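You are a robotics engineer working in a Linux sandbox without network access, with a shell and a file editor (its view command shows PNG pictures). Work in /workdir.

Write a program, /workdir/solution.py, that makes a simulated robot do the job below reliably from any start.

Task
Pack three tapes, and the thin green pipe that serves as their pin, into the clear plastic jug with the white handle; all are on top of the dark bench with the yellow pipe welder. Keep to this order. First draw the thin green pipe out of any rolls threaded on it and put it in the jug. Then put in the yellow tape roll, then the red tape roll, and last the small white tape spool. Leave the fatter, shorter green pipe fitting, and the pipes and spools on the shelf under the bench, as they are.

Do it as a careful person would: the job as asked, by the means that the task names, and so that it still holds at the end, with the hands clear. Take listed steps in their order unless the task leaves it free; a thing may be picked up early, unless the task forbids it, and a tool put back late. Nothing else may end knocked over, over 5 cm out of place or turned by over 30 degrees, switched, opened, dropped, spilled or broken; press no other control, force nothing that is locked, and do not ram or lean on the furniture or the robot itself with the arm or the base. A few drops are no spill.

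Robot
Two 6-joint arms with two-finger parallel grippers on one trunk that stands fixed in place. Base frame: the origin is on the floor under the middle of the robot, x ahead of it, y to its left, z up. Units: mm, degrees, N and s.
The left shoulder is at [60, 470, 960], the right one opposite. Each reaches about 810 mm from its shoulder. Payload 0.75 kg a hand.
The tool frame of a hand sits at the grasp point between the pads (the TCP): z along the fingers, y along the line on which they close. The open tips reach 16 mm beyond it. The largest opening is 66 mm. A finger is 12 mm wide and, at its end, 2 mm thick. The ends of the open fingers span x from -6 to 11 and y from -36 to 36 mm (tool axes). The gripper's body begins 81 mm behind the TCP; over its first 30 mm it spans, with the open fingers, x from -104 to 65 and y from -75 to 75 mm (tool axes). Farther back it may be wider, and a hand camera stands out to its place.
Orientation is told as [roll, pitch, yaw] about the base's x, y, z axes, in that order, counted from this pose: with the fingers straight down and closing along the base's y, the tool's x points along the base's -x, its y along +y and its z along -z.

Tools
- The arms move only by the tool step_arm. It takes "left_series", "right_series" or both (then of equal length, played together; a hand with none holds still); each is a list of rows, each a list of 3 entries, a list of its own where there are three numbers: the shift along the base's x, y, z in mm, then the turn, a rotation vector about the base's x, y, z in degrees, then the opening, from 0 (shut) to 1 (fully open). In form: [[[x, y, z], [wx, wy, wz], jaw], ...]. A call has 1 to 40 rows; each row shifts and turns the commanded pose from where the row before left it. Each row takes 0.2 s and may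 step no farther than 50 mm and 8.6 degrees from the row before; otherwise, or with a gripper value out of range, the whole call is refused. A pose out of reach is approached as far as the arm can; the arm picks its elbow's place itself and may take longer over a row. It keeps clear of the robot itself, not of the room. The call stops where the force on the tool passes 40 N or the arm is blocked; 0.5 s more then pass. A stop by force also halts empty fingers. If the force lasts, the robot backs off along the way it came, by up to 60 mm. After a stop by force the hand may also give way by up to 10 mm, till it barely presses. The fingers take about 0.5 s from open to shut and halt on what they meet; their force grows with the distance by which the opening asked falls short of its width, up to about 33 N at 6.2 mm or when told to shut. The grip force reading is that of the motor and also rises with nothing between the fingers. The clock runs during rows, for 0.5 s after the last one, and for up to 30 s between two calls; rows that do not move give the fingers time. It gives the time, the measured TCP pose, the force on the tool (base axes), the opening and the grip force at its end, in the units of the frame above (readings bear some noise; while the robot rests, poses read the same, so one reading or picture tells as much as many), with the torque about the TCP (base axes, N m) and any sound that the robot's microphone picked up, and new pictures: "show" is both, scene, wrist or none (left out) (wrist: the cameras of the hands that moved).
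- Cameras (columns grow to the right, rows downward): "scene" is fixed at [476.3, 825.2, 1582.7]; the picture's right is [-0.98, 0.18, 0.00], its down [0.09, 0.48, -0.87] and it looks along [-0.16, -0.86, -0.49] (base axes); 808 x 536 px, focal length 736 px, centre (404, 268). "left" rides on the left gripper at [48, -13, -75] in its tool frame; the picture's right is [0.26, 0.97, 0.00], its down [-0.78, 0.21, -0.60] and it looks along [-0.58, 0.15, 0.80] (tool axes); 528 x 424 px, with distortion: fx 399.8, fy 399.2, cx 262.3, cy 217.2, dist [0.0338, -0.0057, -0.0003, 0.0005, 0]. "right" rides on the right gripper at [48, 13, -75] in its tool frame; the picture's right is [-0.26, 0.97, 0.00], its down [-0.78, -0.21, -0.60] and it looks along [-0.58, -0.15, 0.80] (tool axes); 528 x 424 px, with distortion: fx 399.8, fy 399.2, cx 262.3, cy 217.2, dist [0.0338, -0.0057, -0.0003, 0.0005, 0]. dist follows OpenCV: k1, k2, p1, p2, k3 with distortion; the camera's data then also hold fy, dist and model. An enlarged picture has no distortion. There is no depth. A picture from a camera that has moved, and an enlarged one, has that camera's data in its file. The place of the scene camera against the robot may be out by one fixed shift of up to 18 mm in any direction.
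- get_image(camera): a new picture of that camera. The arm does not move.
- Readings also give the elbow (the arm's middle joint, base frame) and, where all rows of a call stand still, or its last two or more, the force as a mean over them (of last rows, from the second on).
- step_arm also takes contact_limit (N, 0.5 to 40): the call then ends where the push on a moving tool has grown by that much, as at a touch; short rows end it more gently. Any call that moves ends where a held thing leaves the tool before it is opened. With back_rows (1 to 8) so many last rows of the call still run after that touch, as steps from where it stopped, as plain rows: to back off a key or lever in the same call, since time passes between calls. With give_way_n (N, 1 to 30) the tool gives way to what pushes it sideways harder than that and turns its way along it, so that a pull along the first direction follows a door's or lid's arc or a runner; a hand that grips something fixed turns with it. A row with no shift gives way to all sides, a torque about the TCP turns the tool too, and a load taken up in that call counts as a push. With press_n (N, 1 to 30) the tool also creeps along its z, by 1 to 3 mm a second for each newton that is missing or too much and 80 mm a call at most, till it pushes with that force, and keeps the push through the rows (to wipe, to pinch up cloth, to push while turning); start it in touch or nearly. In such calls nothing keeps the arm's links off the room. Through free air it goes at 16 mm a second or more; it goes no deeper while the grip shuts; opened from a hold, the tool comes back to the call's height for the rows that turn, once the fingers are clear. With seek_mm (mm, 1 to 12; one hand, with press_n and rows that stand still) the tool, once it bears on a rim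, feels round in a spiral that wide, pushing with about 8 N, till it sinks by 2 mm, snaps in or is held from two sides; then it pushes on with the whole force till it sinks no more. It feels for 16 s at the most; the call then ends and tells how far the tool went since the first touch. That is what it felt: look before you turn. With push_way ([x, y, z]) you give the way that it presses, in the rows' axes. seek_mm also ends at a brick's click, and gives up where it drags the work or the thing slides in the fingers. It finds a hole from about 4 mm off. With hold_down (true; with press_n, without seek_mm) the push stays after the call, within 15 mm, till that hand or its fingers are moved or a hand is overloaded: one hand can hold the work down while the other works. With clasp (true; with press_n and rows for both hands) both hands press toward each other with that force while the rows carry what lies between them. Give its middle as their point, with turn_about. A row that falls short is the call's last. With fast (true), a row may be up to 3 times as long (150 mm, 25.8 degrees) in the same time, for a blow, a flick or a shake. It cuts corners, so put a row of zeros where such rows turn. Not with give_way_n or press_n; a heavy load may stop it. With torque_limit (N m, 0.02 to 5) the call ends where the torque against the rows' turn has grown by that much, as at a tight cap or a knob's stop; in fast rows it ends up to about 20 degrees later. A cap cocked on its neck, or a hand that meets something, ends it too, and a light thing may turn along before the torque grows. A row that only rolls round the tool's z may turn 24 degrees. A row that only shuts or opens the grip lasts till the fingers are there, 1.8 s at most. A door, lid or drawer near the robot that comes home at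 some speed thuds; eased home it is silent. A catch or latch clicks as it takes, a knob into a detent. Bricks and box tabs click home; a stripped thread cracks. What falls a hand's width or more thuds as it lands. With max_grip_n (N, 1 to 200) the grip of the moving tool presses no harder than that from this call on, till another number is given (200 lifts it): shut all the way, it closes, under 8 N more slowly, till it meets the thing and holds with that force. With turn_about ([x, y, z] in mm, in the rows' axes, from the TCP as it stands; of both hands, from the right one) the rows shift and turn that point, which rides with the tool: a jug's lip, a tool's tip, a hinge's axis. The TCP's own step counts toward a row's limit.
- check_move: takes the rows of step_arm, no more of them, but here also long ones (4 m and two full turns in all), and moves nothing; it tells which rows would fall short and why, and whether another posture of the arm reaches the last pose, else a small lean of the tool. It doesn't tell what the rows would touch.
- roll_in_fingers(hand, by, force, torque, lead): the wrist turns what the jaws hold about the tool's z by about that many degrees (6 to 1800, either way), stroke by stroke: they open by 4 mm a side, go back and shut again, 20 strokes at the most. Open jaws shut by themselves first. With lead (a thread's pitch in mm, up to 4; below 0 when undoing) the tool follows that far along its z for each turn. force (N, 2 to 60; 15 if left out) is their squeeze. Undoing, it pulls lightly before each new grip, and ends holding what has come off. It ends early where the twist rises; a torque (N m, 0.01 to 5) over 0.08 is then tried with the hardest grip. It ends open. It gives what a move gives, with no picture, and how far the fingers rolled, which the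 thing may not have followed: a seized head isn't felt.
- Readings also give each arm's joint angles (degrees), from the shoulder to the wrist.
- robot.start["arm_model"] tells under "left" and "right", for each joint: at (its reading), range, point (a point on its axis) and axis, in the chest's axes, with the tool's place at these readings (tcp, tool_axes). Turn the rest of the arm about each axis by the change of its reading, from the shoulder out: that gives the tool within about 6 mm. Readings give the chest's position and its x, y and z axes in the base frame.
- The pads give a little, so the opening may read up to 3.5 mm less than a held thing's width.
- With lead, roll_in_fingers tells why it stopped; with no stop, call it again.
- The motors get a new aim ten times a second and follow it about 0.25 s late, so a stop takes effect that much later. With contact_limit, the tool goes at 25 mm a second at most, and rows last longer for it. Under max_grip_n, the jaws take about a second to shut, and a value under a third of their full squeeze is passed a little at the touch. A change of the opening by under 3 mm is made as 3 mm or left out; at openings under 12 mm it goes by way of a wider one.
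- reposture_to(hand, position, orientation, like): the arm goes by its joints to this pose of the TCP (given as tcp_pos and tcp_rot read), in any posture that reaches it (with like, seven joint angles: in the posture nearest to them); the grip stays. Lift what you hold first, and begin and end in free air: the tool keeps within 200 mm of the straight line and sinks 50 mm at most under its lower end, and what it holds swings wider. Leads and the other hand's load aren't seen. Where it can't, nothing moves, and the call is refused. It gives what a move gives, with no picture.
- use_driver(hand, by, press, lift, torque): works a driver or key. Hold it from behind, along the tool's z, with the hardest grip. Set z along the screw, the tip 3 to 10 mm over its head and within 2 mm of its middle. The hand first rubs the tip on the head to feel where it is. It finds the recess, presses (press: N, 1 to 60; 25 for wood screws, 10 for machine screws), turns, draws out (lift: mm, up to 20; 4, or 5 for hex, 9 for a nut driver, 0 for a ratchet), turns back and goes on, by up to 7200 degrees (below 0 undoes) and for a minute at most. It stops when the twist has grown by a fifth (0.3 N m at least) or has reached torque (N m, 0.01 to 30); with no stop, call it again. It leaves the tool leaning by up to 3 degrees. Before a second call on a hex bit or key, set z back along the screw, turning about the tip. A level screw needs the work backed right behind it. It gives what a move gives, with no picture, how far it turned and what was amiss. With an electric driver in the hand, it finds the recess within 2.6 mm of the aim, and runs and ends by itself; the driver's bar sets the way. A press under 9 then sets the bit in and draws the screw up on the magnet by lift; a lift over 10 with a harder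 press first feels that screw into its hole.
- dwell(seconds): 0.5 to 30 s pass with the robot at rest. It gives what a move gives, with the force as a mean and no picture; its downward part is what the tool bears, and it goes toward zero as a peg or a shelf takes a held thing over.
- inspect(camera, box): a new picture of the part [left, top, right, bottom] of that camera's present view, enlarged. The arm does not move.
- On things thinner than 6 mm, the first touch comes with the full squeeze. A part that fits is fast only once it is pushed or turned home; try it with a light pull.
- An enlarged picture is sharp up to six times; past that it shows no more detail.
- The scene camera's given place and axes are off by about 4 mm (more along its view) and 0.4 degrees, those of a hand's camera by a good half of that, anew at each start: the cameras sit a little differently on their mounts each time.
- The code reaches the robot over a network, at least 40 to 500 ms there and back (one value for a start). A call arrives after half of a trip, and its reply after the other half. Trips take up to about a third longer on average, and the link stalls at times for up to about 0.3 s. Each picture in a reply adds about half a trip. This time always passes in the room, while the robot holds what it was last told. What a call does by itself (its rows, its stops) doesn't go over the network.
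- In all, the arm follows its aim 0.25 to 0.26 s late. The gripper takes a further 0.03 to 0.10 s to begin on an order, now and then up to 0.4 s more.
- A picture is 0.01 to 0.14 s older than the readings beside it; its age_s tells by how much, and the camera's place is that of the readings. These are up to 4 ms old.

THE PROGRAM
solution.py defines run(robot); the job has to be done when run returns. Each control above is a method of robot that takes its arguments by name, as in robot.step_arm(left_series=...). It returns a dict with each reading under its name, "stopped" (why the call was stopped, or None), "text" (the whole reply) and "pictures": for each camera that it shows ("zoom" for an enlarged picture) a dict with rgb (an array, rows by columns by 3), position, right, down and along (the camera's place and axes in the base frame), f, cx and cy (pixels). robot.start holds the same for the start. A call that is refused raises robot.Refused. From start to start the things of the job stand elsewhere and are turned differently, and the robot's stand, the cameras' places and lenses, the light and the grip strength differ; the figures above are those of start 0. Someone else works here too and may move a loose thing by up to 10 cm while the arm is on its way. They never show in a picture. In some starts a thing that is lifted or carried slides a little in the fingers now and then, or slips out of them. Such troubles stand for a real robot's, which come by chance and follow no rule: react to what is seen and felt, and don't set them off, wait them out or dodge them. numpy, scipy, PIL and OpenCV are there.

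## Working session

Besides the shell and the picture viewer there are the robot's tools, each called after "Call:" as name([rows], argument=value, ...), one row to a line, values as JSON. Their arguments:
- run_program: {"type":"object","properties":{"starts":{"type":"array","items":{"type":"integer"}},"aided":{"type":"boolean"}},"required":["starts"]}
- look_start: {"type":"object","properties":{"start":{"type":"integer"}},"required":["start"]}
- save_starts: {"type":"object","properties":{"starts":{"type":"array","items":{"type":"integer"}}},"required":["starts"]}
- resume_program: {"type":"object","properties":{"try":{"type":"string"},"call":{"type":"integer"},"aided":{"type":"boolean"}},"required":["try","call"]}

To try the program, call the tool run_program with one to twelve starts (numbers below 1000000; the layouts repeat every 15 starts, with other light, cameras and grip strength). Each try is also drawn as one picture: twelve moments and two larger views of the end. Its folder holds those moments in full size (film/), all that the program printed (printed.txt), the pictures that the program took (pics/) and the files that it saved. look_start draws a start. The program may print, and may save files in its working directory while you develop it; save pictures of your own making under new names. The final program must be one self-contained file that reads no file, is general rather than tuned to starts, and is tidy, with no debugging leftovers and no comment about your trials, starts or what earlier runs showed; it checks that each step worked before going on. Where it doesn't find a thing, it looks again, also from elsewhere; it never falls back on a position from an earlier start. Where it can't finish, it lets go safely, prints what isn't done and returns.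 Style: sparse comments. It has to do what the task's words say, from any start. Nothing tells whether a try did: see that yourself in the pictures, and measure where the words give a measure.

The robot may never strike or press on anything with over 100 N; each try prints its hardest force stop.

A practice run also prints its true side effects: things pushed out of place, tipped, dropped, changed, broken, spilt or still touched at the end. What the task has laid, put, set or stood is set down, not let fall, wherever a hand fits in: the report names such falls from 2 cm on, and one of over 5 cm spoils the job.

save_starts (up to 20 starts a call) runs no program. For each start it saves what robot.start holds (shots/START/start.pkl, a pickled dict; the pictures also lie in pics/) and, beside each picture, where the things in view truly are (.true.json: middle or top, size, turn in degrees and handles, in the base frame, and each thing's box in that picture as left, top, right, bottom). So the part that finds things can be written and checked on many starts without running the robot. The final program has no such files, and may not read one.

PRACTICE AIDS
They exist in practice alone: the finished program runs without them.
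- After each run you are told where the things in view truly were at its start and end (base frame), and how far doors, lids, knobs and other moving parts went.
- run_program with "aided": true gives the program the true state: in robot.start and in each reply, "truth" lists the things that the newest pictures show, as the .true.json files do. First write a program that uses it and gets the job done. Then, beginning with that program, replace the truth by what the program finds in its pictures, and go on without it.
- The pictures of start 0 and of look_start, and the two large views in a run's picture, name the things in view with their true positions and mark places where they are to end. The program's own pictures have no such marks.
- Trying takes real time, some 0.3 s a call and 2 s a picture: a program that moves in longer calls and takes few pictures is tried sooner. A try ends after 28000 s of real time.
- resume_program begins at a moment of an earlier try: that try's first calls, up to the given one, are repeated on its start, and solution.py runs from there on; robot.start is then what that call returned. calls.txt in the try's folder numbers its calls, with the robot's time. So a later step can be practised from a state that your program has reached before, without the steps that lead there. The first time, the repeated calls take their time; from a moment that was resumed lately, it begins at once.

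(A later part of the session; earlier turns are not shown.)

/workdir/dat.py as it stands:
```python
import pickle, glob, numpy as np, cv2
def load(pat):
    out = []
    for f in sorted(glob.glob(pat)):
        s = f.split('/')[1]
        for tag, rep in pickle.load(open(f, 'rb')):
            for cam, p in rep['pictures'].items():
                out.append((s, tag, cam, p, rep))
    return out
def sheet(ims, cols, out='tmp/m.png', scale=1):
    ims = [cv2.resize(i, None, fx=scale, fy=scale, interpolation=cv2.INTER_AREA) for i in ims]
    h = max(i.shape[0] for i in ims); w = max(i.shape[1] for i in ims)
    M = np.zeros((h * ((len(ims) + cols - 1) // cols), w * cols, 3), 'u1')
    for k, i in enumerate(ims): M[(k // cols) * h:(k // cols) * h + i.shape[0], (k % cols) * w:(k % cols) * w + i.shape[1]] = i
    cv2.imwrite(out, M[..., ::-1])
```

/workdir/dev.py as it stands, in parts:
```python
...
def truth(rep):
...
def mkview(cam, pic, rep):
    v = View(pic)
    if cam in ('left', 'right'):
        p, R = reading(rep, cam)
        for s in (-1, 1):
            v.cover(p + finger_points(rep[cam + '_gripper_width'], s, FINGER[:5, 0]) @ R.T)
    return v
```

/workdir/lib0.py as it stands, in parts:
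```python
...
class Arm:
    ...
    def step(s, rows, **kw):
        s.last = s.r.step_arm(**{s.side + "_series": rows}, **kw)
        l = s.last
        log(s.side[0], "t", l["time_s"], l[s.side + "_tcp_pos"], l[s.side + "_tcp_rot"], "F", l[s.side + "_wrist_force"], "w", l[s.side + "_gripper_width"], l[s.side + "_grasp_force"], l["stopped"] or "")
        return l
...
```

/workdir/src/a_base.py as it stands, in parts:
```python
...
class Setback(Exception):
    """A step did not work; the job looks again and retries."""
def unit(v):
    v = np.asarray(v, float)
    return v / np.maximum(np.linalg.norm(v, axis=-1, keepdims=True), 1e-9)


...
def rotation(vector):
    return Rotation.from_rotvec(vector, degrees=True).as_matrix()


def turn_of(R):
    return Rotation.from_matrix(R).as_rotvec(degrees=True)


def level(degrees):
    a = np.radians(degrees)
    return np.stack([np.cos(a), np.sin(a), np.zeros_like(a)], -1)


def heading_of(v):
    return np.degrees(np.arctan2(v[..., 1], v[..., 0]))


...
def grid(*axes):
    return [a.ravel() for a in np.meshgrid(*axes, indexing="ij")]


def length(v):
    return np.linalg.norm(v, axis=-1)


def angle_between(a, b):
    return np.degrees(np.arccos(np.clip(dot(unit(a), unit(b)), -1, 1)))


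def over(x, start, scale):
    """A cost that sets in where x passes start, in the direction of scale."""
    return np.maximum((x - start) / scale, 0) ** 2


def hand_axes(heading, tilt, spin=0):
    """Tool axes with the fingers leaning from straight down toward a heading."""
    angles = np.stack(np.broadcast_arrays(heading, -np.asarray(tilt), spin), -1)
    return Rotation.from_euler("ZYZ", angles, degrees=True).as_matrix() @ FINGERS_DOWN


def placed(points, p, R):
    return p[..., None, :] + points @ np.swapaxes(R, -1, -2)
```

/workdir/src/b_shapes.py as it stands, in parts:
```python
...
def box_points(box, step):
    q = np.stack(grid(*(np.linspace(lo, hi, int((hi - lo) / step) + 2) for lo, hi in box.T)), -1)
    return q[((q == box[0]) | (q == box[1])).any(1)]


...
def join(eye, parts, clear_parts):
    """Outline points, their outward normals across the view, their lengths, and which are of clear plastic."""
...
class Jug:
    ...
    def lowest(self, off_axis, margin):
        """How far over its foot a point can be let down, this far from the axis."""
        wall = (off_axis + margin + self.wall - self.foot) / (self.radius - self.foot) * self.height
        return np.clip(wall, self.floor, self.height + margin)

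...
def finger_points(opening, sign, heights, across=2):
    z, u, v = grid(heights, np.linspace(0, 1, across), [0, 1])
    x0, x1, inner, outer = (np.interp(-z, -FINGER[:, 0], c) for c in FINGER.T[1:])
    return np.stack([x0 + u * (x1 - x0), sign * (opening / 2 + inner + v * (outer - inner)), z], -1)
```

View /workdir/tmp/m.png

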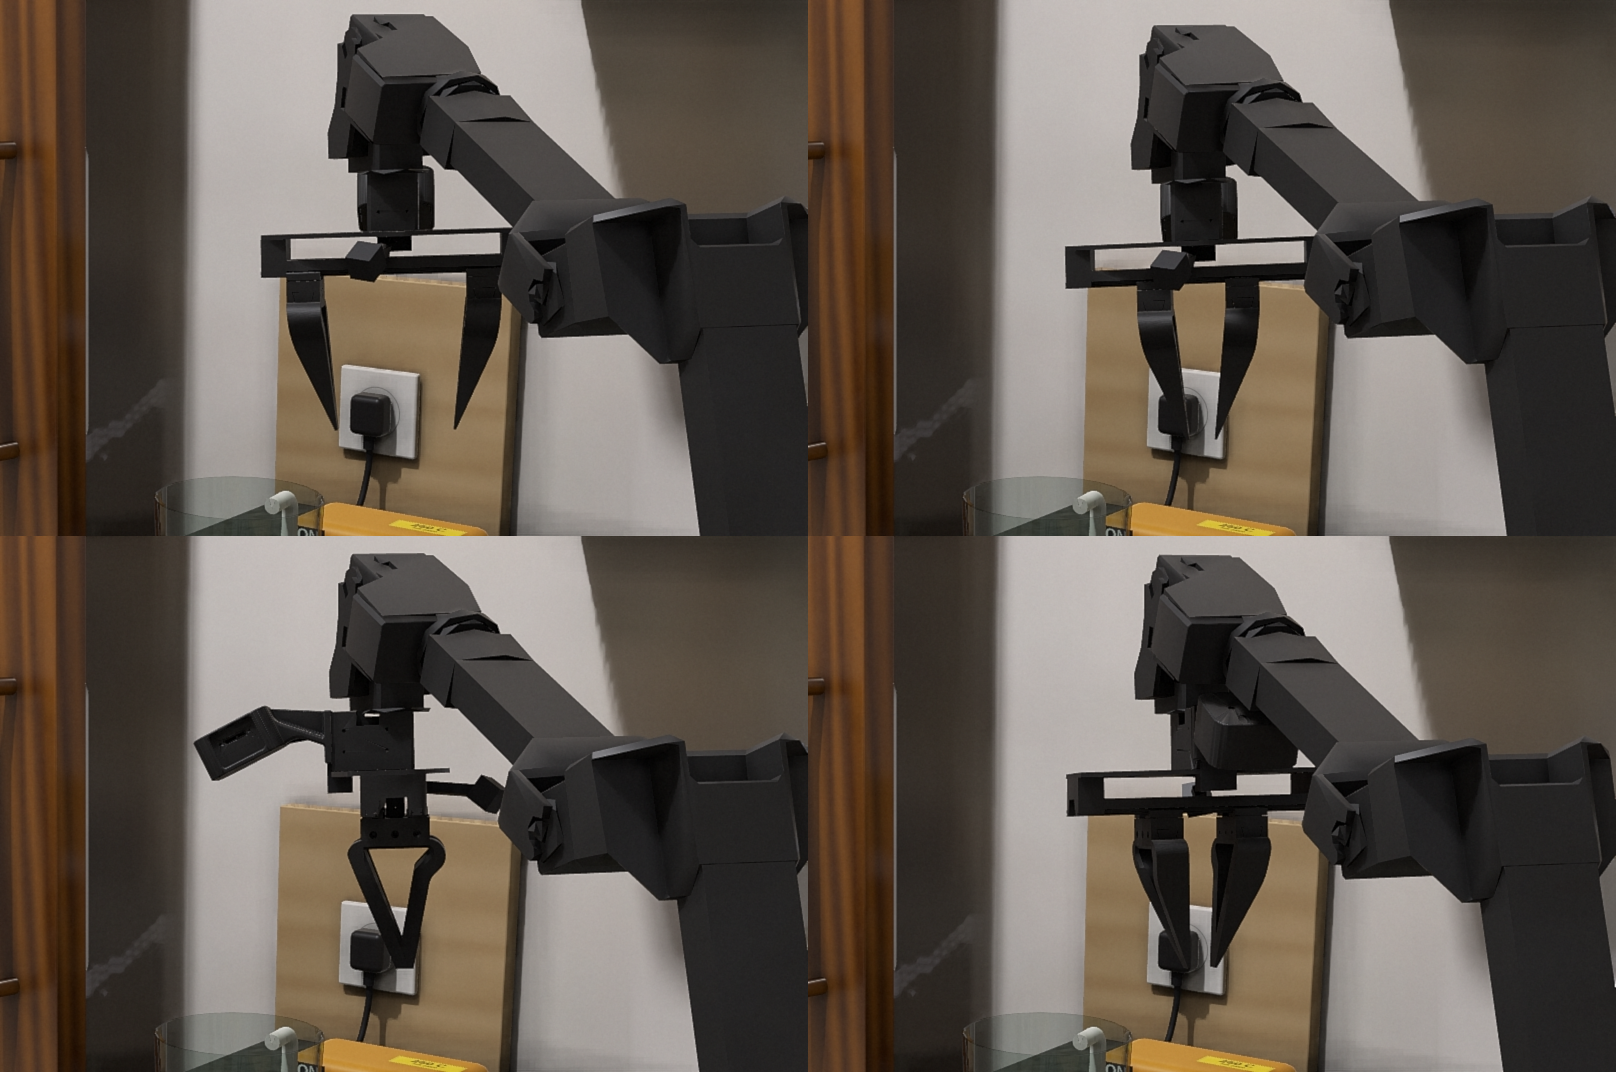

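```bash
cd /workdir && cat > src/e_arm.py <<'E'
class Arm:
    """Geometry and motion of one arm. Poses are true ones, as far as the pictures have told them."""

    UPPER, FORE, HAND, REACH = 305.9, 300.0, 199.7, 590.0

    def __init__(self, world, side):
        sign = 1 if side == "left" else -1
        self.world, self.side, self.shoulder = world, side, np.array([60.0, 470 * sign, 960])
        self.boxes = np.sort(HAND * [1, -sign, 1], axis=1)
        self.body = np.vstack([box_points(box, step) for box, step in zip(self.boxes, (15, 15, 24, 28, 36))])
        self.jaw, self.load = self.read("gripper_width"), {}
        self.home = self.reading()

    def read(self, key):
        return np.array(self.world.reply[f"{self.side}_{key}"], float)

    def reading(self):
        return self.read("tcp_pos"), Rotation.from_euler("xyz", self.read("tcp_rot"), degrees=True).as_matrix() @ FINGERS_DOWN

    def pose(self):
        (p, R), (shift, turn) = self.reading(), self.world.pose[self.side]
        return p + shift, turn @ R

    def points(self, opening):
        """The load and the fingertips, then the rest of the hand, in tool axes."""
        fingers = [np.vstack([finger_points(opening, sign, heights, 3) for sign in (-1, 1)])
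                   for heights in ([16, 6, -6, -20], [-33, -45, -55, -68])]
        load = [placed(SHAPES[name].points, *pose) for name, pose in self.load.items()]
        return np.vstack(load + fingers[:1]), np.vstack([fingers[1], self.body])

    def joints(self, p, R):
        wrist = p - self.HAND * R[..., 2]
        span, way = length(wrist - self.shoulder)[..., None], unit(wrist - self.shoulder)
        along = (span ** 2 + self.UPPER ** 2 - self.FORE ** 2) / (2 * span)
        rise = np.sqrt(np.maximum(self.UPPER ** 2 - along ** 2, 0))
        return self.shoulder + along * way + rise * unit(UP - way[..., 2:] * way), wrist

    def forearm(self, p, R):
        elbow, wrist = self.joints(p, R)
        return wrist[..., None, :] + np.linspace(0, 1, 9)[:, None] * (elbow - wrist)[..., None, :]

    def easy_axes(self, p):
        return hand_axes(heading_of(p - self.shoulder), 30)

    def strain(self, p, R):
        elbow, wrist = self.joints(p, R)
        span, bend = length(wrist - self.shoulder), angle_between(wrist - elbow, R[..., 2])
        twist = length(turn_of(R @ np.swapaxes(self.easy_axes(p), -1, -2)))
        cost = over(span, 545, 35) + over(bend, 25, -10) + over(bend, 105, 10) + over(twist, 0, 80)
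        return np.where((span < self.REACH) & (span > 220) & (bend > 12) & (bend < 121) & (twist < 110), cost, np.inf)

    def clearance(self, p, R, opening, brush=(), ignore=()):
        """The least gap at each pose. Fingertips and load may brush what is named in brush."""
        tips, rest = self.points(opening)
        points = np.concatenate([placed(np.vstack([tips, rest]), p, R), self.forearm(p, R)], 1)
        thickness = np.r_[np.zeros(len(tips) + len(rest)), np.full(9, 32)]
        gap = np.full(len(p), 60.0)
        for name, distance in self.world.obstacles(self):
            if name not in ignore:
                first = len(tips) if name in brush else 0
                gap = np.minimum(gap, (distance(points[:, first:]) - thickness[first:]).min(1))
        return gap

    def rate(self, p, R, opening, brush=(), ignore=()):
        """The cost of each pose; infinite where it is out of reach or too close to something."""
        cost = self.strain(p, R)
        able = np.flatnonzero(np.isfinite(cost))
        for k in range(0, len(able), 500):
            part = able[k:k + 500]
            gap = self.clearance(p[part], R[part], opening, brush, ignore)
            cost[part] += np.where(gap > 4, over(gap, 30, -11), np.inf)
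        return cost

    def within_reach(self, p, R):
        """Leans the hand outward where the wrist would be too far from the shoulder."""
        span, way = length(p - self.shoulder), unit(p - self.shoulder)
        cosine = (span ** 2 + self.HAND ** 2 - (self.REACH + 2) ** 2) / (2 * span * self.HAND)
        excess = np.maximum(angle_between(R[:, :, 2], way) - np.degrees(np.arccos(np.clip(cosine, -1, 1))), 0)
        return rotation(excess[:, None] * unit(np.cross(R[:, :, 2], way))) @ R

    def line(self, start, end, stride):
        (p0, R0), (p1, R1) = start, end
        easy = self.easy_axes((p0 + p1) / 2)
        a, b = turn_of(R0 @ easy.T), turn_of(R1 @ easy.T)
        count = int(max(length(p1 - p0) / stride, length(b - a) / 6)) + 1
        s = np.arange(1, count + 1)[:, None] / count
        p = p0 + s * (p1 - p0)
        return p, self.within_reach(p, rotation(a + s * (b - a)) @ easy)

    def route(self, p, R, brush=()):
        """The best of the ways that rise, cross and come down."""
        start, goal = self.pose(), (p, R)
        ends = self.clearance(np.array([start[0], p]), np.array([start[1], R]), self.jaw, brush)
        top = self.world.bench + 340
        best, least = None, np.inf
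        for first, last in sorted(zip(*grid(*[[0, 30, 70, 120, 180, 250]] * 2)), key=sum):
            if first + last >= least or (first and start[0][2] + first > top) or (last and p[2] + last > top):
                continue
            stops = [start] + [(start[0] + first * UP, start[1])] * bool(first) + [(p + last * UP, R)] * bool(last) + [goal]
            legs = [self.line(a, b, 22) for a, b in zip(stops, stops[1:])]
            way = [np.concatenate(part) for part in zip(*legs)]
            gap = self.clearance(*way, self.jaw, brush)
            wanted = np.minimum(32, np.minimum(ends[0] + 0.3 * length((way[0] - start[0])[:, :2]),
                                               ends[1] + 0.3 * length((way[0] - p)[:, :2])))
            cost = first + last + 30 * over(wanted - gap, 0, 4).sum()
            if gap.min() > min(ends.min(), 8) - 3 and cost < least:
                best, least = way, cost
        if best is None:
            raise Setback(f"the {self.side} hand has no free way")
        return best

    def rows(self, p, R):
        p0, R0 = self.pose()
        shifts = np.diff(np.vstack([p0, p]), axis=0)
        turns = turn_of(R @ np.concatenate([R0[None], R[:-1]]).transpose(0, 2, 1)) @ self.world.pose[self.side][1]
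        rows = []
        for shift, turn in zip(shifts, turns):
            count = int(max(length(shift) / 45, length(turn) / 8)) + 1
            rows += [self.row(shift / count, turn / count)] * count
        return rows

    def row(self, shift=(0, 0, 0), turn=(0, 0, 0)):
        return [[float(v) for v in shift], [float(v) for v in turn], float(np.clip(self.jaw / 66, 0, 1))]

    def send(self, rows, **options):
        for k in range(0, len(rows), 40):
            stopped = self.world.call("step_arm", **{self.side + "_series": rows[k:k + 40]}, **options)["stopped"]
            if self.load and self.read("gripper_width") < 5:
                raise Setback(f"the {self.side} hand lost what it held")
            if stopped:
                raise Setback(f"the {self.side} arm was stopped: {stopped}")

    def glide(self, p, R, stride=10):
        self.send(self.rows(*self.line(self.pose(), (p, R), stride)))

    def settle(self, p, R, tolerance=2.5, tries=4):
        """The joints are soft and stick, so what is left over is commanded again."""
        for _ in range(tries):
            now, axes = self.pose()
            if length(p - now) < tolerance and length(turn_of(R @ axes.T)) < 3:
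                break
            self.glide(p, R)

    def travel(self, p, R, brush=()):
        self.send(self.rows(*self.route(p, R, brush)))
        self.settle(p, R, 6, 2)

    def rise(self, height):
        p, R = self.pose()
        self.glide(p + height * UP, R)

    def grip(self, opening):
        self.jaw = opening
        self.send([self.row()] * 2)
E
cat > src/f_plan.py <<'E'
class Poses:
    """Hand poses to choose from, with the opening they need and a cost for their own kind."""

    def __init__(self, p, R, opening, cost):
        self.p, self.R, self.opening, self.cost = p, R, opening, cost

    def rated(self, arm, brush, ignore=()):
        return self.cost + arm.rate(self.p, self.R, self.opening, brush, ignore)

    def shifted(self, shifts):
        p = (shifts[:, None] + self.p).reshape(-1, 3)
        return Poses(p, np.tile(self.R, (len(shifts), 1, 1)), self.opening, np.tile(self.cost, len(shifts)))


def upward(R):
    """Axes for a ring whose z points up rather than down and whose x runs downhill."""
    z = R[:, 2] * (1 if R[2, 2] >= 0 else -1)
    x = unit(np.cross(np.cross(UP, z), z)) if z[2] < 0.9999 else np.array([1.0, 0, 0])
    return np.stack([x, np.cross(z, x), z], -1)


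def grasps(world, name):
    """The pipe is taken across near an end, a roll by its wall, the spool across, and either by its faces when on edge."""
    shape, (centre, axes) = SHAPES[name], world.pose[name]
    axes = upward(axes)
    middle, headings = (shape.radius + shape.hole) / 2, np.arange(0, 360, 15)
    if name == "pipe":
        lying = axes[2, 2] < 0.8
        heading, tilt, end, spin = grid(headings, [25, 35, 45, 60, 75, 90] if lying else [15, 25, 35, 45, 55],
                                        [-1, 1] if lying else [1], [0, 180] if lying else [0])
        R = hand_axes(heading, np.where(end > 0, tilt, 180 - tilt), spin)
        at, opening, cost = end[:, None] * (shape.height / 2 - 15) * UP, 44, ((tilt - 42) / 18) ** 2
    elif axes[2, 2] < 0.6:
        heading, spin = grid(headings, [-90, 90])
        R = hand_axes(heading, 90, spin)
        at, opening, cost = -(middle - 4) * level(heading), shape.height + 26, 0 * heading
    elif shape.radius > 29:
        heading, tilt, side = grid(headings, [0, 10, 20, 30, 40], [-1, 1])
        R = hand_axes(heading, tilt)
        at, opening, cost = side[:, None] * middle * R[:, :, 1] + (shape.height / 2 - 6.5) * UP, 38, over(tilt, 15, 14)
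    else:
        heading, tilt = grid(headings, [0, 10, 20, 30, 40, 50])
        R = hand_axes(heading, tilt)
        at, opening, cost = np.zeros((len(R), 3)) + UP, 66, over(tilt, 15, 20)
    p, R = centre + (at - R @ [3.3, 0, 9]) @ axes.T, axes @ R
    tips = np.vstack([finger_points(opening, sign, [16]) for sign in (-1, 1)])
    low = np.maximum(world.bench + 2 - placed(tips, p, R)[..., 2].min(1), 0)
    cost = cost + over(low, 1, 2) + over(angle_between(R[:, :, 2], -UP), 50, 8)
    return Poses(p + low[:, None] * UP, R, opening, np.where(low < 7, cost, np.inf))


def forks(world, name):
    """The open fingertips lie on a roll, one on either side of the pipe."""
    heading, tilt = grid(np.arange(0, 360, 7.5), [50, 58, 66, 74])
    R = hand_axes(heading, tilt)
    top = world.pose[name][0] + SHAPES[name].height / 2 * UP
    top[:2] = (2 * top[:2] + world.pose["pipe"][0][:2]) / 3
    return Poses(top - R @ [9, 0, 13], R, 44, over(tilt, 66, -14))


def hand_hold(arm, p, R, pose):
    return R.T @ (pose[0] - p), R.T @ pose[1]


def release(arm, name, hold, opening):
    """The pose that lets a held thing farthest down into the jug, and its cost. The pipe goes in aslant, so that
    it does not stay standing and catch a roll."""
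    jug, shape = SHAPES["jug"], SHAPES[name]
    foot = arm.world.pose["jug"][0] - jug.height / 2 * UP
    heading, tilt, spin = grid(heading_of(foot - arm.shoulder) + np.arange(-40, 41, 20), np.arange(0, 81, 5),
                               np.arange(-75, 76, 25) if name == "pipe" else [0])
    R = hand_axes(heading, tilt, spin)
    R = R[np.isfinite(arm.strain(np.tile(foot + 120 * UP - 25 * unit(foot - arm.shoulder), (len(R), 1)), R))]
    offsets = np.stack(grid(*[np.arange(-24, 25, 6.0)] * 2, [0]), -1)
    offsets = offsets[length(offsets) < 25]
    hand = np.vstack([finger_points(opening, sign, np.arange(16, -74, -8.0), 3) for sign in (-1, 1)] + [arm.body[arm.body[:, 2] > -135]])
    best = np.inf, None, None
    for axes in R:
        thing, parts = placed(shape.points, *hold) @ axes.T, hand @ axes.T
        p = offsets - axes @ hold[0] * [1, 1, 0]
        needs = [jug.lowest(length((p[:, None] + q)[..., :2]), margin) - q[:, 2] for q, margin in ((thing, 7), (parts, 9))]
        p[:, 2] = np.hstack(needs).max(1)
        inside = length((p[:, None] + thing)[..., :2]).max(1) < jug.radius - jug.wall - 9
        cost = (p[:, 2] + thing[:, 2].min() - jug.floor) / 25 + arm.strain(foot + p, np.tile(axes, (len(p), 1, 1)))
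        if name == "pipe":
            axis = upward(axes @ hold[1])[:, 2]
            base, way = (offsets - shape.height / 2 * axis)[:, :2], unit(axis[:2])
            run = np.sqrt(np.maximum((base @ way) ** 2 + jug.foot ** 2 - dot(base, base), 0)) - base @ way
            cost += over(run, 82, -8) + over(angle_between(axis, UP), 30, -5)
        cost = np.where(inside, cost + over(length(offsets), 0, 40), np.inf)
        if cost.min() < best[0]:
            best = cost.min(), foot + p[cost.argmin()], axes
    return best
E
cat > tp.py <<'E'
import glob,pickle,json,time,sys
for _f in sorted(glob.glob('/workdir/src/[a-f]_*.py')):
    if '/d_' not in _f: exec(compile(open(_f).read(), _f, 'exec'))
from dev import truth
class W:
    def __init__(s,n):
        s.reply=pickle.load(open(f'shots/{n}/start.pkl','rb'))
        s.pose=truth({'truth':json.load(open(f'shots/{n}/pics/000_scene.true.json'))['things']})
        for k in('left','right'): s.pose[k]=(np.zeros(3),np.eye(3))
        s.bench=860; s.arms={k:Arm(s,k) for k in('left','right')}
    def obstacles(s,arm):
        yield 'bench', lambda q:q[...,2]-s.bench
        for n in SHAPES:
            if n in s.pose: yield n, lambda q,n=n:SHAPES[n].distance((q-s.pose[n][0])@s.pose[n][1])
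def ang(R):
    z=R[:,2]; e=Rotation.from_matrix(R@FINGERS_DOWN).as_euler('ZYZ',degrees=True); return (round(float(heading_of(z if z[2]>-.999 else -R[:,0]))),round(float(angle_between(z,-UP))))
for n in range(15):
    w=W(n); t0=time.time()
    if 'white' not in w.pose: w.pose['white']=(w.pose['pipe'][0]-[0,0,47],np.eye(3))
    P=w.pose['pipe'][0]; J=w.pose['jug'][0]
    spots=np.stack(grid(P[0]+np.array([-45,-30,-15,0]),np.arange(P[1]-60,P[1]+390,15),[P[2]]),-1)
    spots=spots[SHAPES['jug'].distance((spots-J)@w.pose['jug'][1])>45]
    sh=np.vstack([[0,0,0],spots-P]); print('layout',n,P[:2],J[:2].round())
    for a,b in(('left','right'),('right','left')):
        A,B=w.arms[a],w.arms[b]
        rel,rp,rR=release(A,'yellow',(np.array([0,23.5,12.]),np.eye(3)),22)
        relp,pp,pR=release(A,'pipe',hand_hold(A,P+[0,0,45],hand_axes(0,45),w.pose['pipe']),28)
        parts=[]
        for arm,G in((B,forks(w,'yellow')),(A,grasps(w,'pipe')),(A,grasps(w,'yellow')),(A,grasps(w,'white'))):
            c=G.shifted(sh).rated(arm,('bench',),ORDER).reshape(len(sh),-1); parts.append((c.min(1),G.R[c.argmin(1)]))
        tot=sum(p[0] for p in parts)
        for tag,m in(('here',np.arange(len(sh))==0),('same',sh[:,1]+P[1]<J[1]),('over',sh[:,1]+P[1]>J[1])):
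            if not m.any() or rp is None: continue
            k=np.where(m,tot+length(sh)/100,1e9).argmin()
            if np.isfinite(tot[k]) and m[k]: print('  ',a,'rel %.1f z%d'%(rel,rp[2]),ang(rR),'pipe %.1f'%relp,tag,sh[k,:2],'tot %.1f'%tot[k],[(round(float(p[0][k]),1),ang(p[1][k])) for p in parts])
    print('   t',round(time.time()-t0,1))
E
python3 tp.py 2>&1 | grep -v Warn
```

```text
layout 0 [ 438. -190.] [448.  76.]
   left rel 4.2 z993 (-45, 15) pipe 1.1 same [-45. 120.] tot 4.3 [(0.2, (53, 66)), (0.3, (-30, 45)), (2.1, (-30, 30)), (1.7, (-15, 30))]
   left rel 4.2 z993 (-45, 15) pipe 1.1 over [-45. 375.] tot 4.1 [(1.8, (30, 74)), (0.1, (-60, 45)), (0.2, (-30, 20)), (1.9, (-15, 40))]
   right rel 5.0 z1019 (55, 45) pipe 3.7 here [0. 0.] tot 1.6 [(1.4, (-45, 66)), (0.1, (15, 45)), (0.1, (30, 10)), (0.1, (30, 10))]
   right rel 5.0 z1019 (55, 45) pipe 3.7 same [-15.  45.] tot 0.5 [(0.3, (-38, 66)), (0.1, (60, 45)), (0.1, (45, 10)), (0.1, (45, 10))]
   t 2.9
layout 1 [ 388. -140.] [367. 124.]
   left rel 4.2 z991 (-48, 10) pipe 0.9 here [0. 0.] tot 6.6 [(0.2, (45, 66)), (0.4, (-60, 45)), (3.8, (-75, 40)), (2.2, (-60, 40))]
   left rel 4.2 z991 (-48, 10) pipe 0.9 same [-45.  75.] tot 0.7 [(0.2, (53, 66)), (0.2, (-60, 35)), (0.2, (-75, 20)), (0.2, (-60, 20))]
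   right rel 4.9 z1019 (63, 45) pipe 3.7 here [0. 0.] tot 0.6 [(0.3, (-38, 66)), (0.2, (45, 35)), (0.1, (45, 10)), (0.1, (45, 10))]
   right rel 4.9 z1019 (63, 45) pipe 3.7 same [0. 0.] tot 0.6 [(0.3, (-38, 66)), (0.2, (45, 35)), (0.1, (45, 10)), (0.1, (45, 10))]
   t 3.0
layout 2 [ 438. -140.] [457.  44.]
   left rel 4.5 z1005 (-47, 25) pipe 1.8 same [-45.  45.] tot 5.3 [(0.2, (45, 66)), (0.3, (-30, 45)), (2.3, (-45, 30)), (2.6, (-30, 40))]
   left rel 4.5 z1005 (-47, 25) pipe 1.8 over [-45. 375.] tot 3.5 [(3.2, (53, 74)), (0.1, (-15, 45)), (0.1, (-30, 10)), (0.1, (-30, 10))]
   right rel 4.7 z1016 (52, 45) pipe 3.5 here [0. 0.] tot 0.7 [(0.5, (-30, 66)), (0.1, (60, 45)), (0.1, (45, 10)), (0.1, (45, 10))]
   right rel 4.7 z1016 (52, 45) pipe 3.5 same [-15.   0.] tot 0.5 [(0.3, (-38, 66)), (0.1, (60, 45)), (0.1, (45, 10)), (0.1, (45, 10))]
   t 2.9
layout 3 [ 438. -140.] [404.  58.]
   left rel 4.2 z993 (-50, 15) pipe 0.9 same [-45.   0.] tot 7.3 [(0.2, (45, 66)), (0.6, (-60, 45)), (4.0, (-60, 40)), (2.6, (-45, 40))]
   right rel 4.6 z1012 (57, 40) pipe 3.3 here [0. 0.] tot 1.0 [(0.8, (-30, 66)), (0.1, (60, 45)), (0.1, (45, 10)), (0.1, (45, 10))]
   right rel 4.6 z1012 (57, 40) pipe 3.3 same [-15.   0.] tot 0.6 [(0.4, (-30, 66)), (0.1, (60, 45)), (0.1, (45, 10)), (0.1, (45, 10))]
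   t 2.7
layout 4 [ 439. -190.] [439. -77.]
   left rel 4.8 z1016 (-55, 45) pipe 3.7 over [-30. 285.] tot 0.7 [(0.3, (30, 66)), (0.1, (-30, 45)), (0.1, (-45, 10)), (0.1, (-30, 10))]
   right rel 4.2 z993 (46, 15) pipe 1.2 same [-45.   0.] tot 5.7 [(4.0, (-30, 74)), (0.1, (60, 45)), (0.2, (30, 20)), (1.5, (15, 30))]
   right rel 4.2 z993 (46, 15) pipe 1.2 over [-45. 255.] tot 5.7 [(0.2, (-53, 66)), (0.5, (15, 45)), (2.4, (30, 30)), (2.6, (15, 30))]
   t 2.3
layout 5 [ 488. -140.] [439.  30.]
   right rel 4.6 z1012 (53, 40) pipe 3.3 here [0. 0.] tot 7.5 [(7.2, (-22, 74)), (0.1, (60, 45)), (0.1, (45, 10)), (0.1, (45, 10))]
   right rel 4.6 z1012 (53, 40) pipe 3.3 same [-45. -15.] tot 1.5 [(1.3, (-30, 74)), (0.1, (60, 45)), (0.1, (45, 10)), (0.1, (45, 10))]
   t 2.7
layout 6 [ 338. -140.] [353.  17.]
   left rel 4.2 z993 (-57, 15) pipe 0.9 here [0. 0.] tot 14.1 [(0.2, (53, 66)), (3.0, (-15, 55)), (4.9, (-60, 30)), (6.0, (-30, 40))]
   left rel 4.2 z993 (-57, 15) pipe 0.9 same [-45. -15.] tot 4.7 [(0.2, (38, 66)), (0.3, (-45, 45)), (2.1, (-75, 30)), (2.0, (-45, 40))]
   left rel 4.2 z993 (-57, 15) pipe 0.9 over [-45. 375.] tot 0.9 [(0.7, (53, 66)), (0.1, (-30, 45)), (0.1, (-45, 10)), (0.1, (-45, 10))]
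   right rel 4.2 z996 (59, 20) pipe 1.2 here [0. 0.] tot 1.4 [(1.1, (-15, 66)), (0.1, (30, 45)), (0.1, (45, 10)), (0.1, (30, 10))]
   right rel 4.2 z996 (59, 20) pipe 1.2 same [-15. -15.] tot 0.7 [(0.4, (-30, 66)), (0.1, (30, 45)), (0.1, (45, 10)), (0.1, (45, 10))]
   right rel 4.2 z996 (59, 20) pipe 1.2 over [-45. 330.] tot 16.6 [(0.3, (-22, 66)), (3.0, (60, 45)), (5.1, (60, 40)), (8.2, (45, 40))]
   t 3.1
layout 7 [ 488. -140.] [474. 140.]
   left rel 4.2 z993 (-39, 15) pipe 0.9 same [-45.  90.] tot 2.5 [(0.2, (60, 66)), (0.1, (-45, 45)), (1.3, (-60, 30)), (0.8, (-60, 30))]
   right rel 6.3 z1041 (56, 60) pipe 4.7 here [0. 0.] tot 1.0 [(0.7, (-38, 66)), (0.1, (60, 45)), (0.1, (45, 10)), (0.1, (45, 10))]
   right rel 6.3 z1041 (56, 60) pipe 4.7 same [-15.  15.] tot 0.6 [(0.3, (-38, 66)), (0.1, (60, 45)), (0.1, (45, 10)), (0.1, (45, 10))]
   t 2.2
layout 8 [ 388. -140.] [372.  37.]
   left rel 4.2 z993 (-54, 15) pipe 0.9 here [0. 0.] tot 13.2 [(0.2, (45, 66)), (2.5, (-60, 45)), (5.0, (-45, 40)), (5.5, (-30, 40))]
   left rel 4.2 z993 (-54, 15) pipe 0.9 same [-45.   0.] tot 6.0 [(0.2, (53, 66)), (1.2, (-30, 45)), (2.4, (-75, 30)), (2.3, (-60, 30))]
   left rel 4.2 z993 (-54, 15) pipe 0.9 over [-45. 360.] tot 2.3 [(2.0, (38, 74)), (0.1, (-60, 45)), (0.1, (-45, 10)), (0.1, (-30, 10))]
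   right rel 4.5 z1007 (58, 30) pipe 2.4 here [0. 0.] tot 1.3 [(1.0, (-22, 66)), (0.2, (45, 35)), (0.1, (45, 10)), (0.1, (45, 10))]
   right rel 4.5 z1007 (58, 30) pipe 2.4 same [-15. -15.] tot 0.7 [(0.4, (-30, 66)), (0.2, (45, 35)), (0.1, (45, 10)), (0.1, (45, 10))]
   t 2.7
layout 9 [ 388. -140.] [365.  95.]
   left rel 4.2 z991 (-51, 10) pipe 0.9 here [0. 0.] tot 6.9 [(0.2, (45, 66)), (0.4, (-60, 45)), (3.8, (-75, 40)), (2.5, (-45, 40))]
   left rel 4.2 z991 (-51, 10) pipe 0.9 same [-45.  60.] tot 1.3 [(0.2, (53, 66)), (0.2, (-30, 45)), (0.5, (-75, 20)), (0.4, (-60, 20))]
   right rel 4.7 z1013 (62, 40) pipe 3.4 here [0. 0.] tot 0.6 [(0.3, (-38, 66)), (0.2, (45, 35)), (0.1, (45, 10)), (0.1, (45, 10))]
   right rel 4.7 z1013 (62, 40) pipe 3.4 same [0. 0.] tot 0.6 [(0.3, (-38, 66)), (0.2, (45, 35)), (0.1, (45, 10)), (0.1, (45, 10))]
   t 3.0
layout 10 [ 338. -140.] [321. 174.]
   left rel 4.2 z991 (-49, 10) pipe 0.9 here [0. 0.] tot 4.2 [(0.2, (53, 66)), (0.1, (-60, 45)), (2.3, (-75, 30)), (1.6, (-60, 30))]
   left rel 4.2 z991 (-49, 10) pipe 0.9 same [-30.  60.] tot 0.6 [(0.2, (60, 66)), (0.1, (-60, 45)), (0.2, (-75, 20)), (0.2, (-60, 20))]
   right rel 5.2 z1024 (68, 50) pipe 3.9 here [0. 0.] tot 0.5 [(0.3, (-45, 66)), (0.1, (30, 45)), (0.1, (45, 10)), (0.1, (45, 10))]
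   right rel 5.2 z1024 (68, 50) pipe 3.9 same [0. 0.] tot 0.5 [(0.3, (-45, 66)), (0.1, (30, 45)), (0.1, (45, 10)), (0.1, (45, 10))]
   t 3.3
layout 11 [ 388. -190.] [400. 117.]
   left rel 4.2 z991 (-46, 10) pipe 1.0 same [-45. 120.] tot 0.8 [(0.2, (53, 66)), (0.1, (-45, 45)), (0.3, (-75, 20)), (0.2, (-60, 20))]
   right rel 5.0 z1024 (60, 50) pipe 3.8 here [0. 0.] tot 0.8 [(0.5, (-45, 66)), (0.1, (60, 45)), (0.1, (45, 10)), (0.1, (45, 10))]
   right rel 5.0 z1024 (60, 50) pipe 3.8 same [ 0. 15.] tot 0.6 [(0.3, (-45, 66)), (0.1, (60, 45)), (0.1, (45, 10)), (0.1, (45, 10))]
   t 2.7
layout 12 [ 439. -140.] [405. 170.]
   left rel 4.0 z979 (-61, 0) pipe 0.9 same [-45. 105.] tot 0.7 [(0.2, (60, 66)), (0.1, (-60, 45)), (0.2, (-45, 20)), (0.2, (-60, 20))]
   right rel 6.0 z1032 (62, 55) pipe 4.5 here [0. 0.] tot 0.5 [(0.3, (-38, 66)), (0.1, (60, 45)), (0.1, (45, 10)), (0.1, (45, 10))]
   right rel 6.0 z1032 (62, 55) pipe 4.5 same [0. 0.] tot 0.5 [(0.3, (-38, 66)), (0.1, (60, 45)), (0.1, (45, 10)), (0.1, (45, 10))]
   t 2.5
layout 13 [ 489. -140.] [457. -33.]
   left rel 4.6 z1012 (-52, 40) pipe 3.4 over [-45. 285.] tot 1.0 [(0.8, (30, 66)), (0.1, (-60, 45)), (0.1, (-45, 10)), (0.1, (-45, 10))]
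   right rel 4.5 z1007 (48, 30) pipe 2.2 same [-45.   0.] tot 8.6 [(6.3, (-15, 74)), (0.1, (60, 45)), (0.2, (45, 20)), (2.1, (75, 40))]
   t 2.7
layout 14 [ 488. -140.] [464.  28.]
   left rel 4.5 z1007 (-48, 30) pipe 2.6 over [-45. 330.] tot 6.4 [(6.0, (38, 74)), (0.1, (-15, 45)), (0.1, (-30, 10)), (0.2, (-15, 10))]
   right rel 4.6 z1012 (51, 40) pipe 3.4 here [0. 0.] tot 4.7 [(4.4, (-22, 74)), (0.1, (60, 45)), (0.1, (45, 10)), (0.1, (45, 10))]
   right rel 4.6 z1012 (51, 40) pipe 3.4 same [-45. -15.] tot 1.1 [(0.8, (-38, 66)), (0.1, (60, 45)), (0.1, (45, 10)), (0.1, (45, 10))]
   t 2.5
```

```bash
cd /workdir && mkdir -p stub && cat > stub/d_world.py <<'E'
class World:
    def __init__(self, robot):
        self.robot, self.reply = robot, robot.start
        self.pose = {k: (np.zeros(3), np.eye(3)) for k in ("left", "right", "scene")}
        self.arms = {side: Arm(self, side) for side in ("left", "right")}
        self.bench = 860
        self.take_truth(SHAPES)
        self.pose.setdefault("white", (self.pose["pipe"][0] - [0, 0, 47], np.eye(3)))
        self.edge = self.pose["pipe"][0][0] - 90

    def call(self, tool, **options):
        reply = getattr(self.robot, tool)(**options)
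        self.reply = {**self.reply, **reply}
        return reply

    def take_truth(self, names):
        T = truth(self.reply)
        for n in names:
            if n in T: self.pose[n] = T[n]
        return [n for n in names if n in T]

    def look(self, camera, names):
        self.call("get_image", camera=camera)
        return self.take_truth(names)

    def held(self):
        return [n for a in self.arms.values() for n in a.load]

    def obstacles(self, arm):
        yield "bench", lambda q: q[..., 2] - self.bench
        for name, shape in SHAPES.items():
            if name in self.pose and name not in self.held():
                yield name, lambda q, shape=shape, at=self.pose[name]: shape.distance((q - at[0]) @ at[1])
        other = self.other(arm)
        p, R = other.pose()
        tree = cKDTree(placed(np.vstack(other.points(other.jaw)), p, R))
        links = cKDTree(other.forearm(p, R))
        yield "arm", lambda q: np.minimum(tree.query(q, distance_upper_bound=70)[0], links.query(q, distance_upper_bound=100)[0] - 32)

    def other(self, arm):
        return self.arms["left" if arm.side == "right" else "right"]

    def spots(self):
        return np.stack(grid(self.edge + np.arange(45, 95, 15.0), np.arange(-260, 200, 15.0), [0]), -1)


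def truth(rep):
    o = {}
    for t in rep.get("truth", []):
        c = np.array(t["centre"], float)
        if t["name"] == "plastic jug": o["jug"] = (c - 22 * level(t["yaw"]), rotation([0, 0, t["yaw"]]))
        R = rotation([0, 0, t["yaw"]]) @ rotation([0, t.get("tilt", 0) if t.get("tilt", 0) > 10 else 0, 0])
        if t["name"] == "short water pipe": o["pipe"] = (c, R)
        if t["name"] == "insulating tape": o["red" if "yellow" in o else "yellow"] = (c + [0, 0, .4], R)
        if t["name"] == "thread tape": o["white"] = (c, R)
    if "red" not in o: o.pop("yellow", None)
    return o
E
cat >> src/f_plan.py <<'E'


def lookouts(arm, target, turn=0, distance=330):
    """Poses from which the hand's camera sees a point between its open fingers."""
    swing, slope, away = grid(np.arange(-75, 76, 15), [15, 25, 35, 45, 55], distance + np.array([-50, 0, 60]))
    heading = heading_of(target - arm.shoulder) + swing
    R = hand_axes(heading, slope - 29)
    ray = np.sin(np.radians(slope))[:, None] * level(heading) - np.cos(np.radians(slope))[:, None] * UP
    p = target - away[:, None] * ray - R @ [48, 0, -75]
    cost = ((swing - turn) / 25) ** 2 + ((slope - 42) / 15) ** 2 + ((away - distance) / 60) ** 2
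    return Poses(p, R, 66, cost + over(p[:, 2], arm.world.bench + 280, 20) + over(p[:, 2], arm.world.bench + 200, -25))
E
cat > src/g_job.py <<'E'
class Job:
    def __init__(self, robot):
        self.world = World(robot)
        self.packed = []

    def at(self, name):
        return self.world.pose[name][0]

    def threaded(self):
        """The rolls on the pipe, from the top one down."""
        p, R = self.world.pose["pipe"]
        offsets = {name: (self.at(name) - p) @ R for name in ORDER[1:] if name in self.world.pose}
        names = [name for name, q in offsets.items() if length(q[:2]) < 18 and abs(q[2]) < 60]
        return sorted(names, key=lambda name: -self.at(name)[2])

    def best(self, arm, poses, brush=()):
        cost = poses.rated(arm, brush)
        if not np.isfinite(cost.min()):
            raise Setback(f"the {arm.side} hand finds no pose that is free and within reach")
        return poses.p[cost.argmin()], poses.R[cost.argmin()]

    def watch(self, arm, target, turn=0):
        arm.jaw = 66
        arm.travel(*self.best(arm, lookouts(arm, target, turn)))

    def approach(self, arm, name, kind):
        """Brings the hand to a pose at a thing, by the hand's own camera."""
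        brush = ("bench",) + ORDER
        for _ in range(4):
            poses, planned = kind(self.world, name), self.at(name)
            p, R = self.best(arm, poses, brush)
            arm.jaw = poses.opening
            back, up = np.array([[42, 12], [30, 22], [15, 32], [0, 40]]).T
            views = Poses(p - back[:, None] * R[:, 2] + up[:, None] * UP, np.tile(R, (4, 1, 1)), arm.jaw, np.arange(4.0))
            arm.travel(*self.best(arm, views, brush))
            if name in self.world.look(arm.side, list(SHAPES)) and length(self.at(name) - planned) < 12:
                break
        else:
            raise Setback(f"the {name} one is not where it was seen")
        offset = p - planned
        arm.settle(self.at(name) + offset + 22 * UP, R, 2.5, 3)
        self.world.look(arm.side, [name])
        p = self.at(name) + offset
        arm.glide(p + 11 * UP, R, 6)
        arm.settle(p, R, 2, 3)
        return p, R

    def pick(self, arm, name, riders=()):
        p, R = self.approach(arm, name, grasps)
        arm.grip(0)
        if arm.read("gripper_width") < 8:
            raise Setback(f"the fingers missed the {name} one")
        arm.load = {n: hand_hold(arm, p, R, self.world.pose[n]) for n in (name, *riders)}

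    def let_go(self, arm, opening):
        p, R = arm.pose()
        for name, (offset, axes) in arm.load.items():
            self.world.pose[name] = p + R @ offset, R @ axes
        arm.load = {}
        arm.grip(opening)

    def arrangement(self):
        """Chooses the packing arm, and where the stack is to stand so that both hands can work on it."""
        world, here, rolls = self.world, self.at("pipe"), self.threaded()
        shifts = np.vstack([np.zeros(3), (world.spots() - here) * [1, 1, 0]])
        way = here + np.linspace(0, 1, 12)[:, None, None] * shifts
        jug = world.pose["jug"]
        gaps = SHAPES["jug"].distance((way - jug[0]) @ jug[1])
        shifts = shifts[gaps.min(0) > min(50, gaps[0, 0] - 1)]
        options = []
        for packer in world.arms.values():
            cost = np.where(length(shifts) > 0, 3 + length(shifts) / 100, 0)
            cost += 5 * release(packer, "yellow", (np.array([0, 23.5, 12]), np.eye(3)), 24)[0]
            tasks = [(world.other(packer), forks(world, rolls[0]))] + [(packer, grasps(world, n)) for n in ("pipe", rolls[0], rolls[-1])]
            for arm, poses in tasks:
                cost += poses.shifted(shifts).rated(arm, ("bench",), ORDER + ("arm",)).reshape(len(shifts), -1).min(1)
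            options.append((cost.min(), packer, shifts[cost.argmin()]))
        cost, packer, shift = min(options, key=lambda option: option[0])
        if not np.isfinite(cost):
            raise Setback("there is no place where both hands reach the pipe")
        return packer, shift

    def shift(self, name, shift, riders=()):
        """Lifts a thing a little and sets it down elsewhere on the bench."""
        world, shifts = self.world, np.array([np.zeros(3), shift])
        poses = grasps(world, name)
        costs = {arm: poses.shifted(shifts).rated(arm, ("bench",), ORDER + ("arm",)).reshape(2, -1).sum(0) for arm in world.arms.values()}
        arm = min(costs, key=lambda arm: costs[arm].min())
        self.pick(arm, name, riders) if False else None
        goal = self.at(name) + shift
        p, R = self.approach(arm, name, lambda world, name: self.both(arm, grasps(world, name), goal - self.at(name)))
        arm.grip(0)
        arm.load = {n: hand_hold(arm, p, R, self.world.pose[n]) for n in (name, *riders)}
        end = p + (goal - self.at(name)) * [1, 1, 0]
        arm.settle(p + 16 * UP, R, 4, 3)
        arm.travel(end + 16 * UP, R, ("bench",))
        arm.glide(end + 6 * UP, R, 5)
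        arm.settle(end - 2 * UP, R, 2.5, 3)
        self.let_go(arm, poses.opening)
        arm.settle(end + 40 * UP, R, 8, 2)

    def both(self, arm, poses, shift):
        poses.cost = poses.shifted(shift[None]).rated(arm, ("bench",), ORDER + ("arm",))
        return poses

    def draw_pipe(self, puller, holder):
        top = self.threaded()[0]
        p, R = self.approach(holder, top, lambda world, name: forks(world, name))
        pressed = 25
        holder.send([holder.row((0, 0, -5))] * 5)
        self.pick(puller, "pipe")
        start, rest = puller.pose()[0], holder.pose()[0]
        for _ in range(40):
            drift, lifted = puller.pose()[0] - start, holder.pose()[0][2] - rest[2]
            if drift[2] - lifted > 20:
                break
            press, pull = (3, 6) if lifted < 2 else (8, 0)
            pressed += press
            self.world.call("step_arm", **{holder.side + "_series": [holder.row((0, 0, -press))],
                                           puller.side + "_series": [puller.row(-0.5 * drift * [1, 1, 0] + pull * UP)]})
        axes = puller.pose()[1]
        puller.glide(start + 55 * UP, axes, 8)
        puller.glide(start + 100 * UP, axes, 10)
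        self.world.look("scene", [])
        self.world.look(holder.side, [])
        holder.send([holder.row((0, 0, pressed / 6))] * 6)
        holder.settle(p + 22 * UP, R, 6, 2)
        holder.glide(p + 25 * UP - 60 * R[:, 2], R, 15)
        self.world.look(holder.side, list(ORDER[1:]))
        self.watch(holder, self.at("jug"))

    def put_in_jug(self, arm, name):
        opening = min(float(arm.read("gripper_width")) + 10, 66)
        for _ in range(4):
            planned = self.at("jug")
            cost, p, R = release(arm, name, arm.load[name], opening)
            if p is None:
                raise Setback(f"the {arm.side} hand cannot reach the jug")
            tips = arm.points(opening)[0]
            lowest = tips[(tips @ R[2]).argmin()]
            lift = max(self.world.bench + SHAPES["jug"].height + 25 - (p + R @ lowest)[2], 0) * UP
            axes = arm.within_reach((p + lift)[None], R[None])[0]
            above = p + lift + (R - axes) @ lowest
            arm.travel(above, axes)
            self.world.look(arm.side, ["jug"])
            self.world.look(self.world.other(arm).side, ["jug"])
            if length(self.at("jug") - planned) < 12:
                break
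        moved = self.at("jug") - planned
        p, above = p + moved, above + moved
        arm.settle(above, axes, 3, 2)
        way = arm.line((above, axes), (p, R), 25)
        for pose in zip(*way):
            arm.glide(*pose)
        arm.settle(p, R, 4, 1)
        self.world.look(arm.side, [])
        self.world.look("scene", [])
        self.let_go(arm, opening)
        arm.send([arm.row()] * 2)
        arm.glide(p + 35 * UP, R)
        arm.settle(p + 60 * UP, arm.within_reach((p + 60 * UP)[None], R[None])[0], 10, 1)
        self.world.look(arm.side, list(SHAPES))

    def run(self):
        world = self.world
        for arm in world.arms.values():
            self.watch(arm, self.at("jug" if arm.side == "left" else "pipe"))
            world.look(arm.side, list(SHAPES))
        packer, shift = self.arrangement()
        if shift.any():
            self.shift("pipe", shift, self.threaded())
            for arm in world.arms.values():
                self.watch(arm, self.at("pipe")) if arm.pose()[0][2] < 1030 else None
            world.look("right", list(SHAPES))
        self.draw_pipe(packer, world.other(packer))
        self.put_in_jug(packer, "pipe")
        for name in ORDER[1:]:
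            self.pick(packer, name)
            packer.rise(30)
            self.put_in_jug(packer, name)
        self.watch(packer, self.at("jug"))
        world.look(packer.side, list(SHAPES))


def run(robot):
    Job(robot).run()
E
cat > z_dev.py <<'E'


import pickle as _pk, time as _tm, traceback as _tb
_LOG = open("log.txt", "w")
_CALLS = []
np.set_printoptions(precision=1, suppress=True, linewidth=200)
def log(*a):
    print(*a, file=_LOG, flush=True)
def _short(rep):
    out = []
    for t in rep.get("truth", []):
        k = {"short water pipe": "P", "plastic jug": "J", "insulating tape": "T", "thread tape": "W"}.get(t["name"])
        if k: out.append("%s%d,%d,%d/%d" % (k, *t["centre"], t.get("tilt", 0)))
    return " ".join(out)
_call = World.call
def _logged_call(self, tool, **o):
    rep = _call(self, tool, **o)
    keep = {k: v for k, v in rep.items() if k != "pictures"}
    keep["pictures"] = {c: {k: v for k, v in p.items() if k != "rgb"} for c, p in rep.get("pictures", {}).items()}
    _CALLS.append((tool, o, keep, dict(self.pose), {s: dict(a.load) for s, a in self.arms.items()}))
    n = len(_CALLS)
    if tool == "step_arm":
        for s in ("left", "right"):
            if s + "_series" in o:
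                rows = o[s + "_series"]
                log("   ", n, s[0], rep["time_s"], len(rows), np.sum([r[0] for r in rows], 0), "->", np.array(rep[s + "_tcp_pos"]), np.array(rep[s + "_tcp_rot"]), "F", np.array(rep[s + "_wrist_force"]).round(), "w", rep[s + "_gripper_width"], rep["stopped"] or "")
    else:
        log("   ", n, tool, o, _short(rep))
    return rep
World.call = _logged_call
def _fmt(x):
    if isinstance(x, Arm): return x.side
    if isinstance(x, np.ndarray) and x.shape == (3, 3): return "R(%d,%d)" % (heading_of(x[:, 2] - 0.05 * x[:, 0]), angle_between(x[:, 2], -UP))
    if isinstance(x, (tuple, list)): return "(" + " ".join(_fmt(y) for y in x) + ")"
    if callable(x): return x.__name__
    return str(x)
def _wrap(cls, name, result=False):
    f = getattr(cls, name, None)
    if f is None: return
    def g(self, *a, **k):
        log(name, *([self.side] if cls is Arm else []), *[_fmt(x) for x in a], *[f"{x}={_fmt(y)}" for x, y in k.items()])
        try:
            r = f(self, *a, **k)
        except Setback as e:
            log("SETBACK in", name, e); raise
        if result: log(" =>", name, _fmt(r))
        return r
    setattr(cls, name, g)
for _n in ("watch", "pick", "shift", "draw_pipe", "put_in_jug", "let_go", "find", "pack", "recover", "set_down", "survey", "finish"): _wrap(Job, _n)
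for _n in ("approach", "arrangement", "in_jug"): _wrap(Job, _n, True)
for _n in ("travel", "settle"): _wrap(Arm, _n)
_run = run
def run(robot):
    t0 = _tm.process_time()
    s = robot.start
    _CALLS.append(None); _CALLS.pop()
    try:
        _run(robot)
    except Exception:
        log(_tb.format_exc()); print(_tb.format_exc()[-300:])
    finally:
        keep = {k: v for k, v in s.items() if k != "pictures"}
        keep["pictures"] = {c: {k: v for k, v in p.items() if k != "rgb"} for c, p in s.get("pictures", {}).items()}
        _pk.dump([("start", {}, keep, {}, {})] + _CALLS, open("calls.pkl", "wb"))
        log("cpu", round(_tm.process_time() - t0), "calls", len(_CALLS))
E
cat > build.sh <<'E'
#!/bin/bash
cd /workdir
python3 - "$@" <<'P'
import sys,glob
files=sorted(glob.glob('src/[a-z]_*.py'))
if 'stub' in sys.argv: files=sorted([f for f in files if '/d_' not in f]+['stub/d_world.py'],key=lambda f:f.split('/')[1])
text='\n\n\n'.join(open(f).read().strip('\n') for f in files)+'\n'
if 'final' not in sys.argv: text+=open('z_dev.py').read()
open('solution.py','w').write(text)
compile(text,'solution.py','exec')
P
E
chmod +x build.sh; ./build.sh stub; df -h /workdir | tail -1
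```

```text
/dev/vda        252G  1.7G   80G   3% /
```

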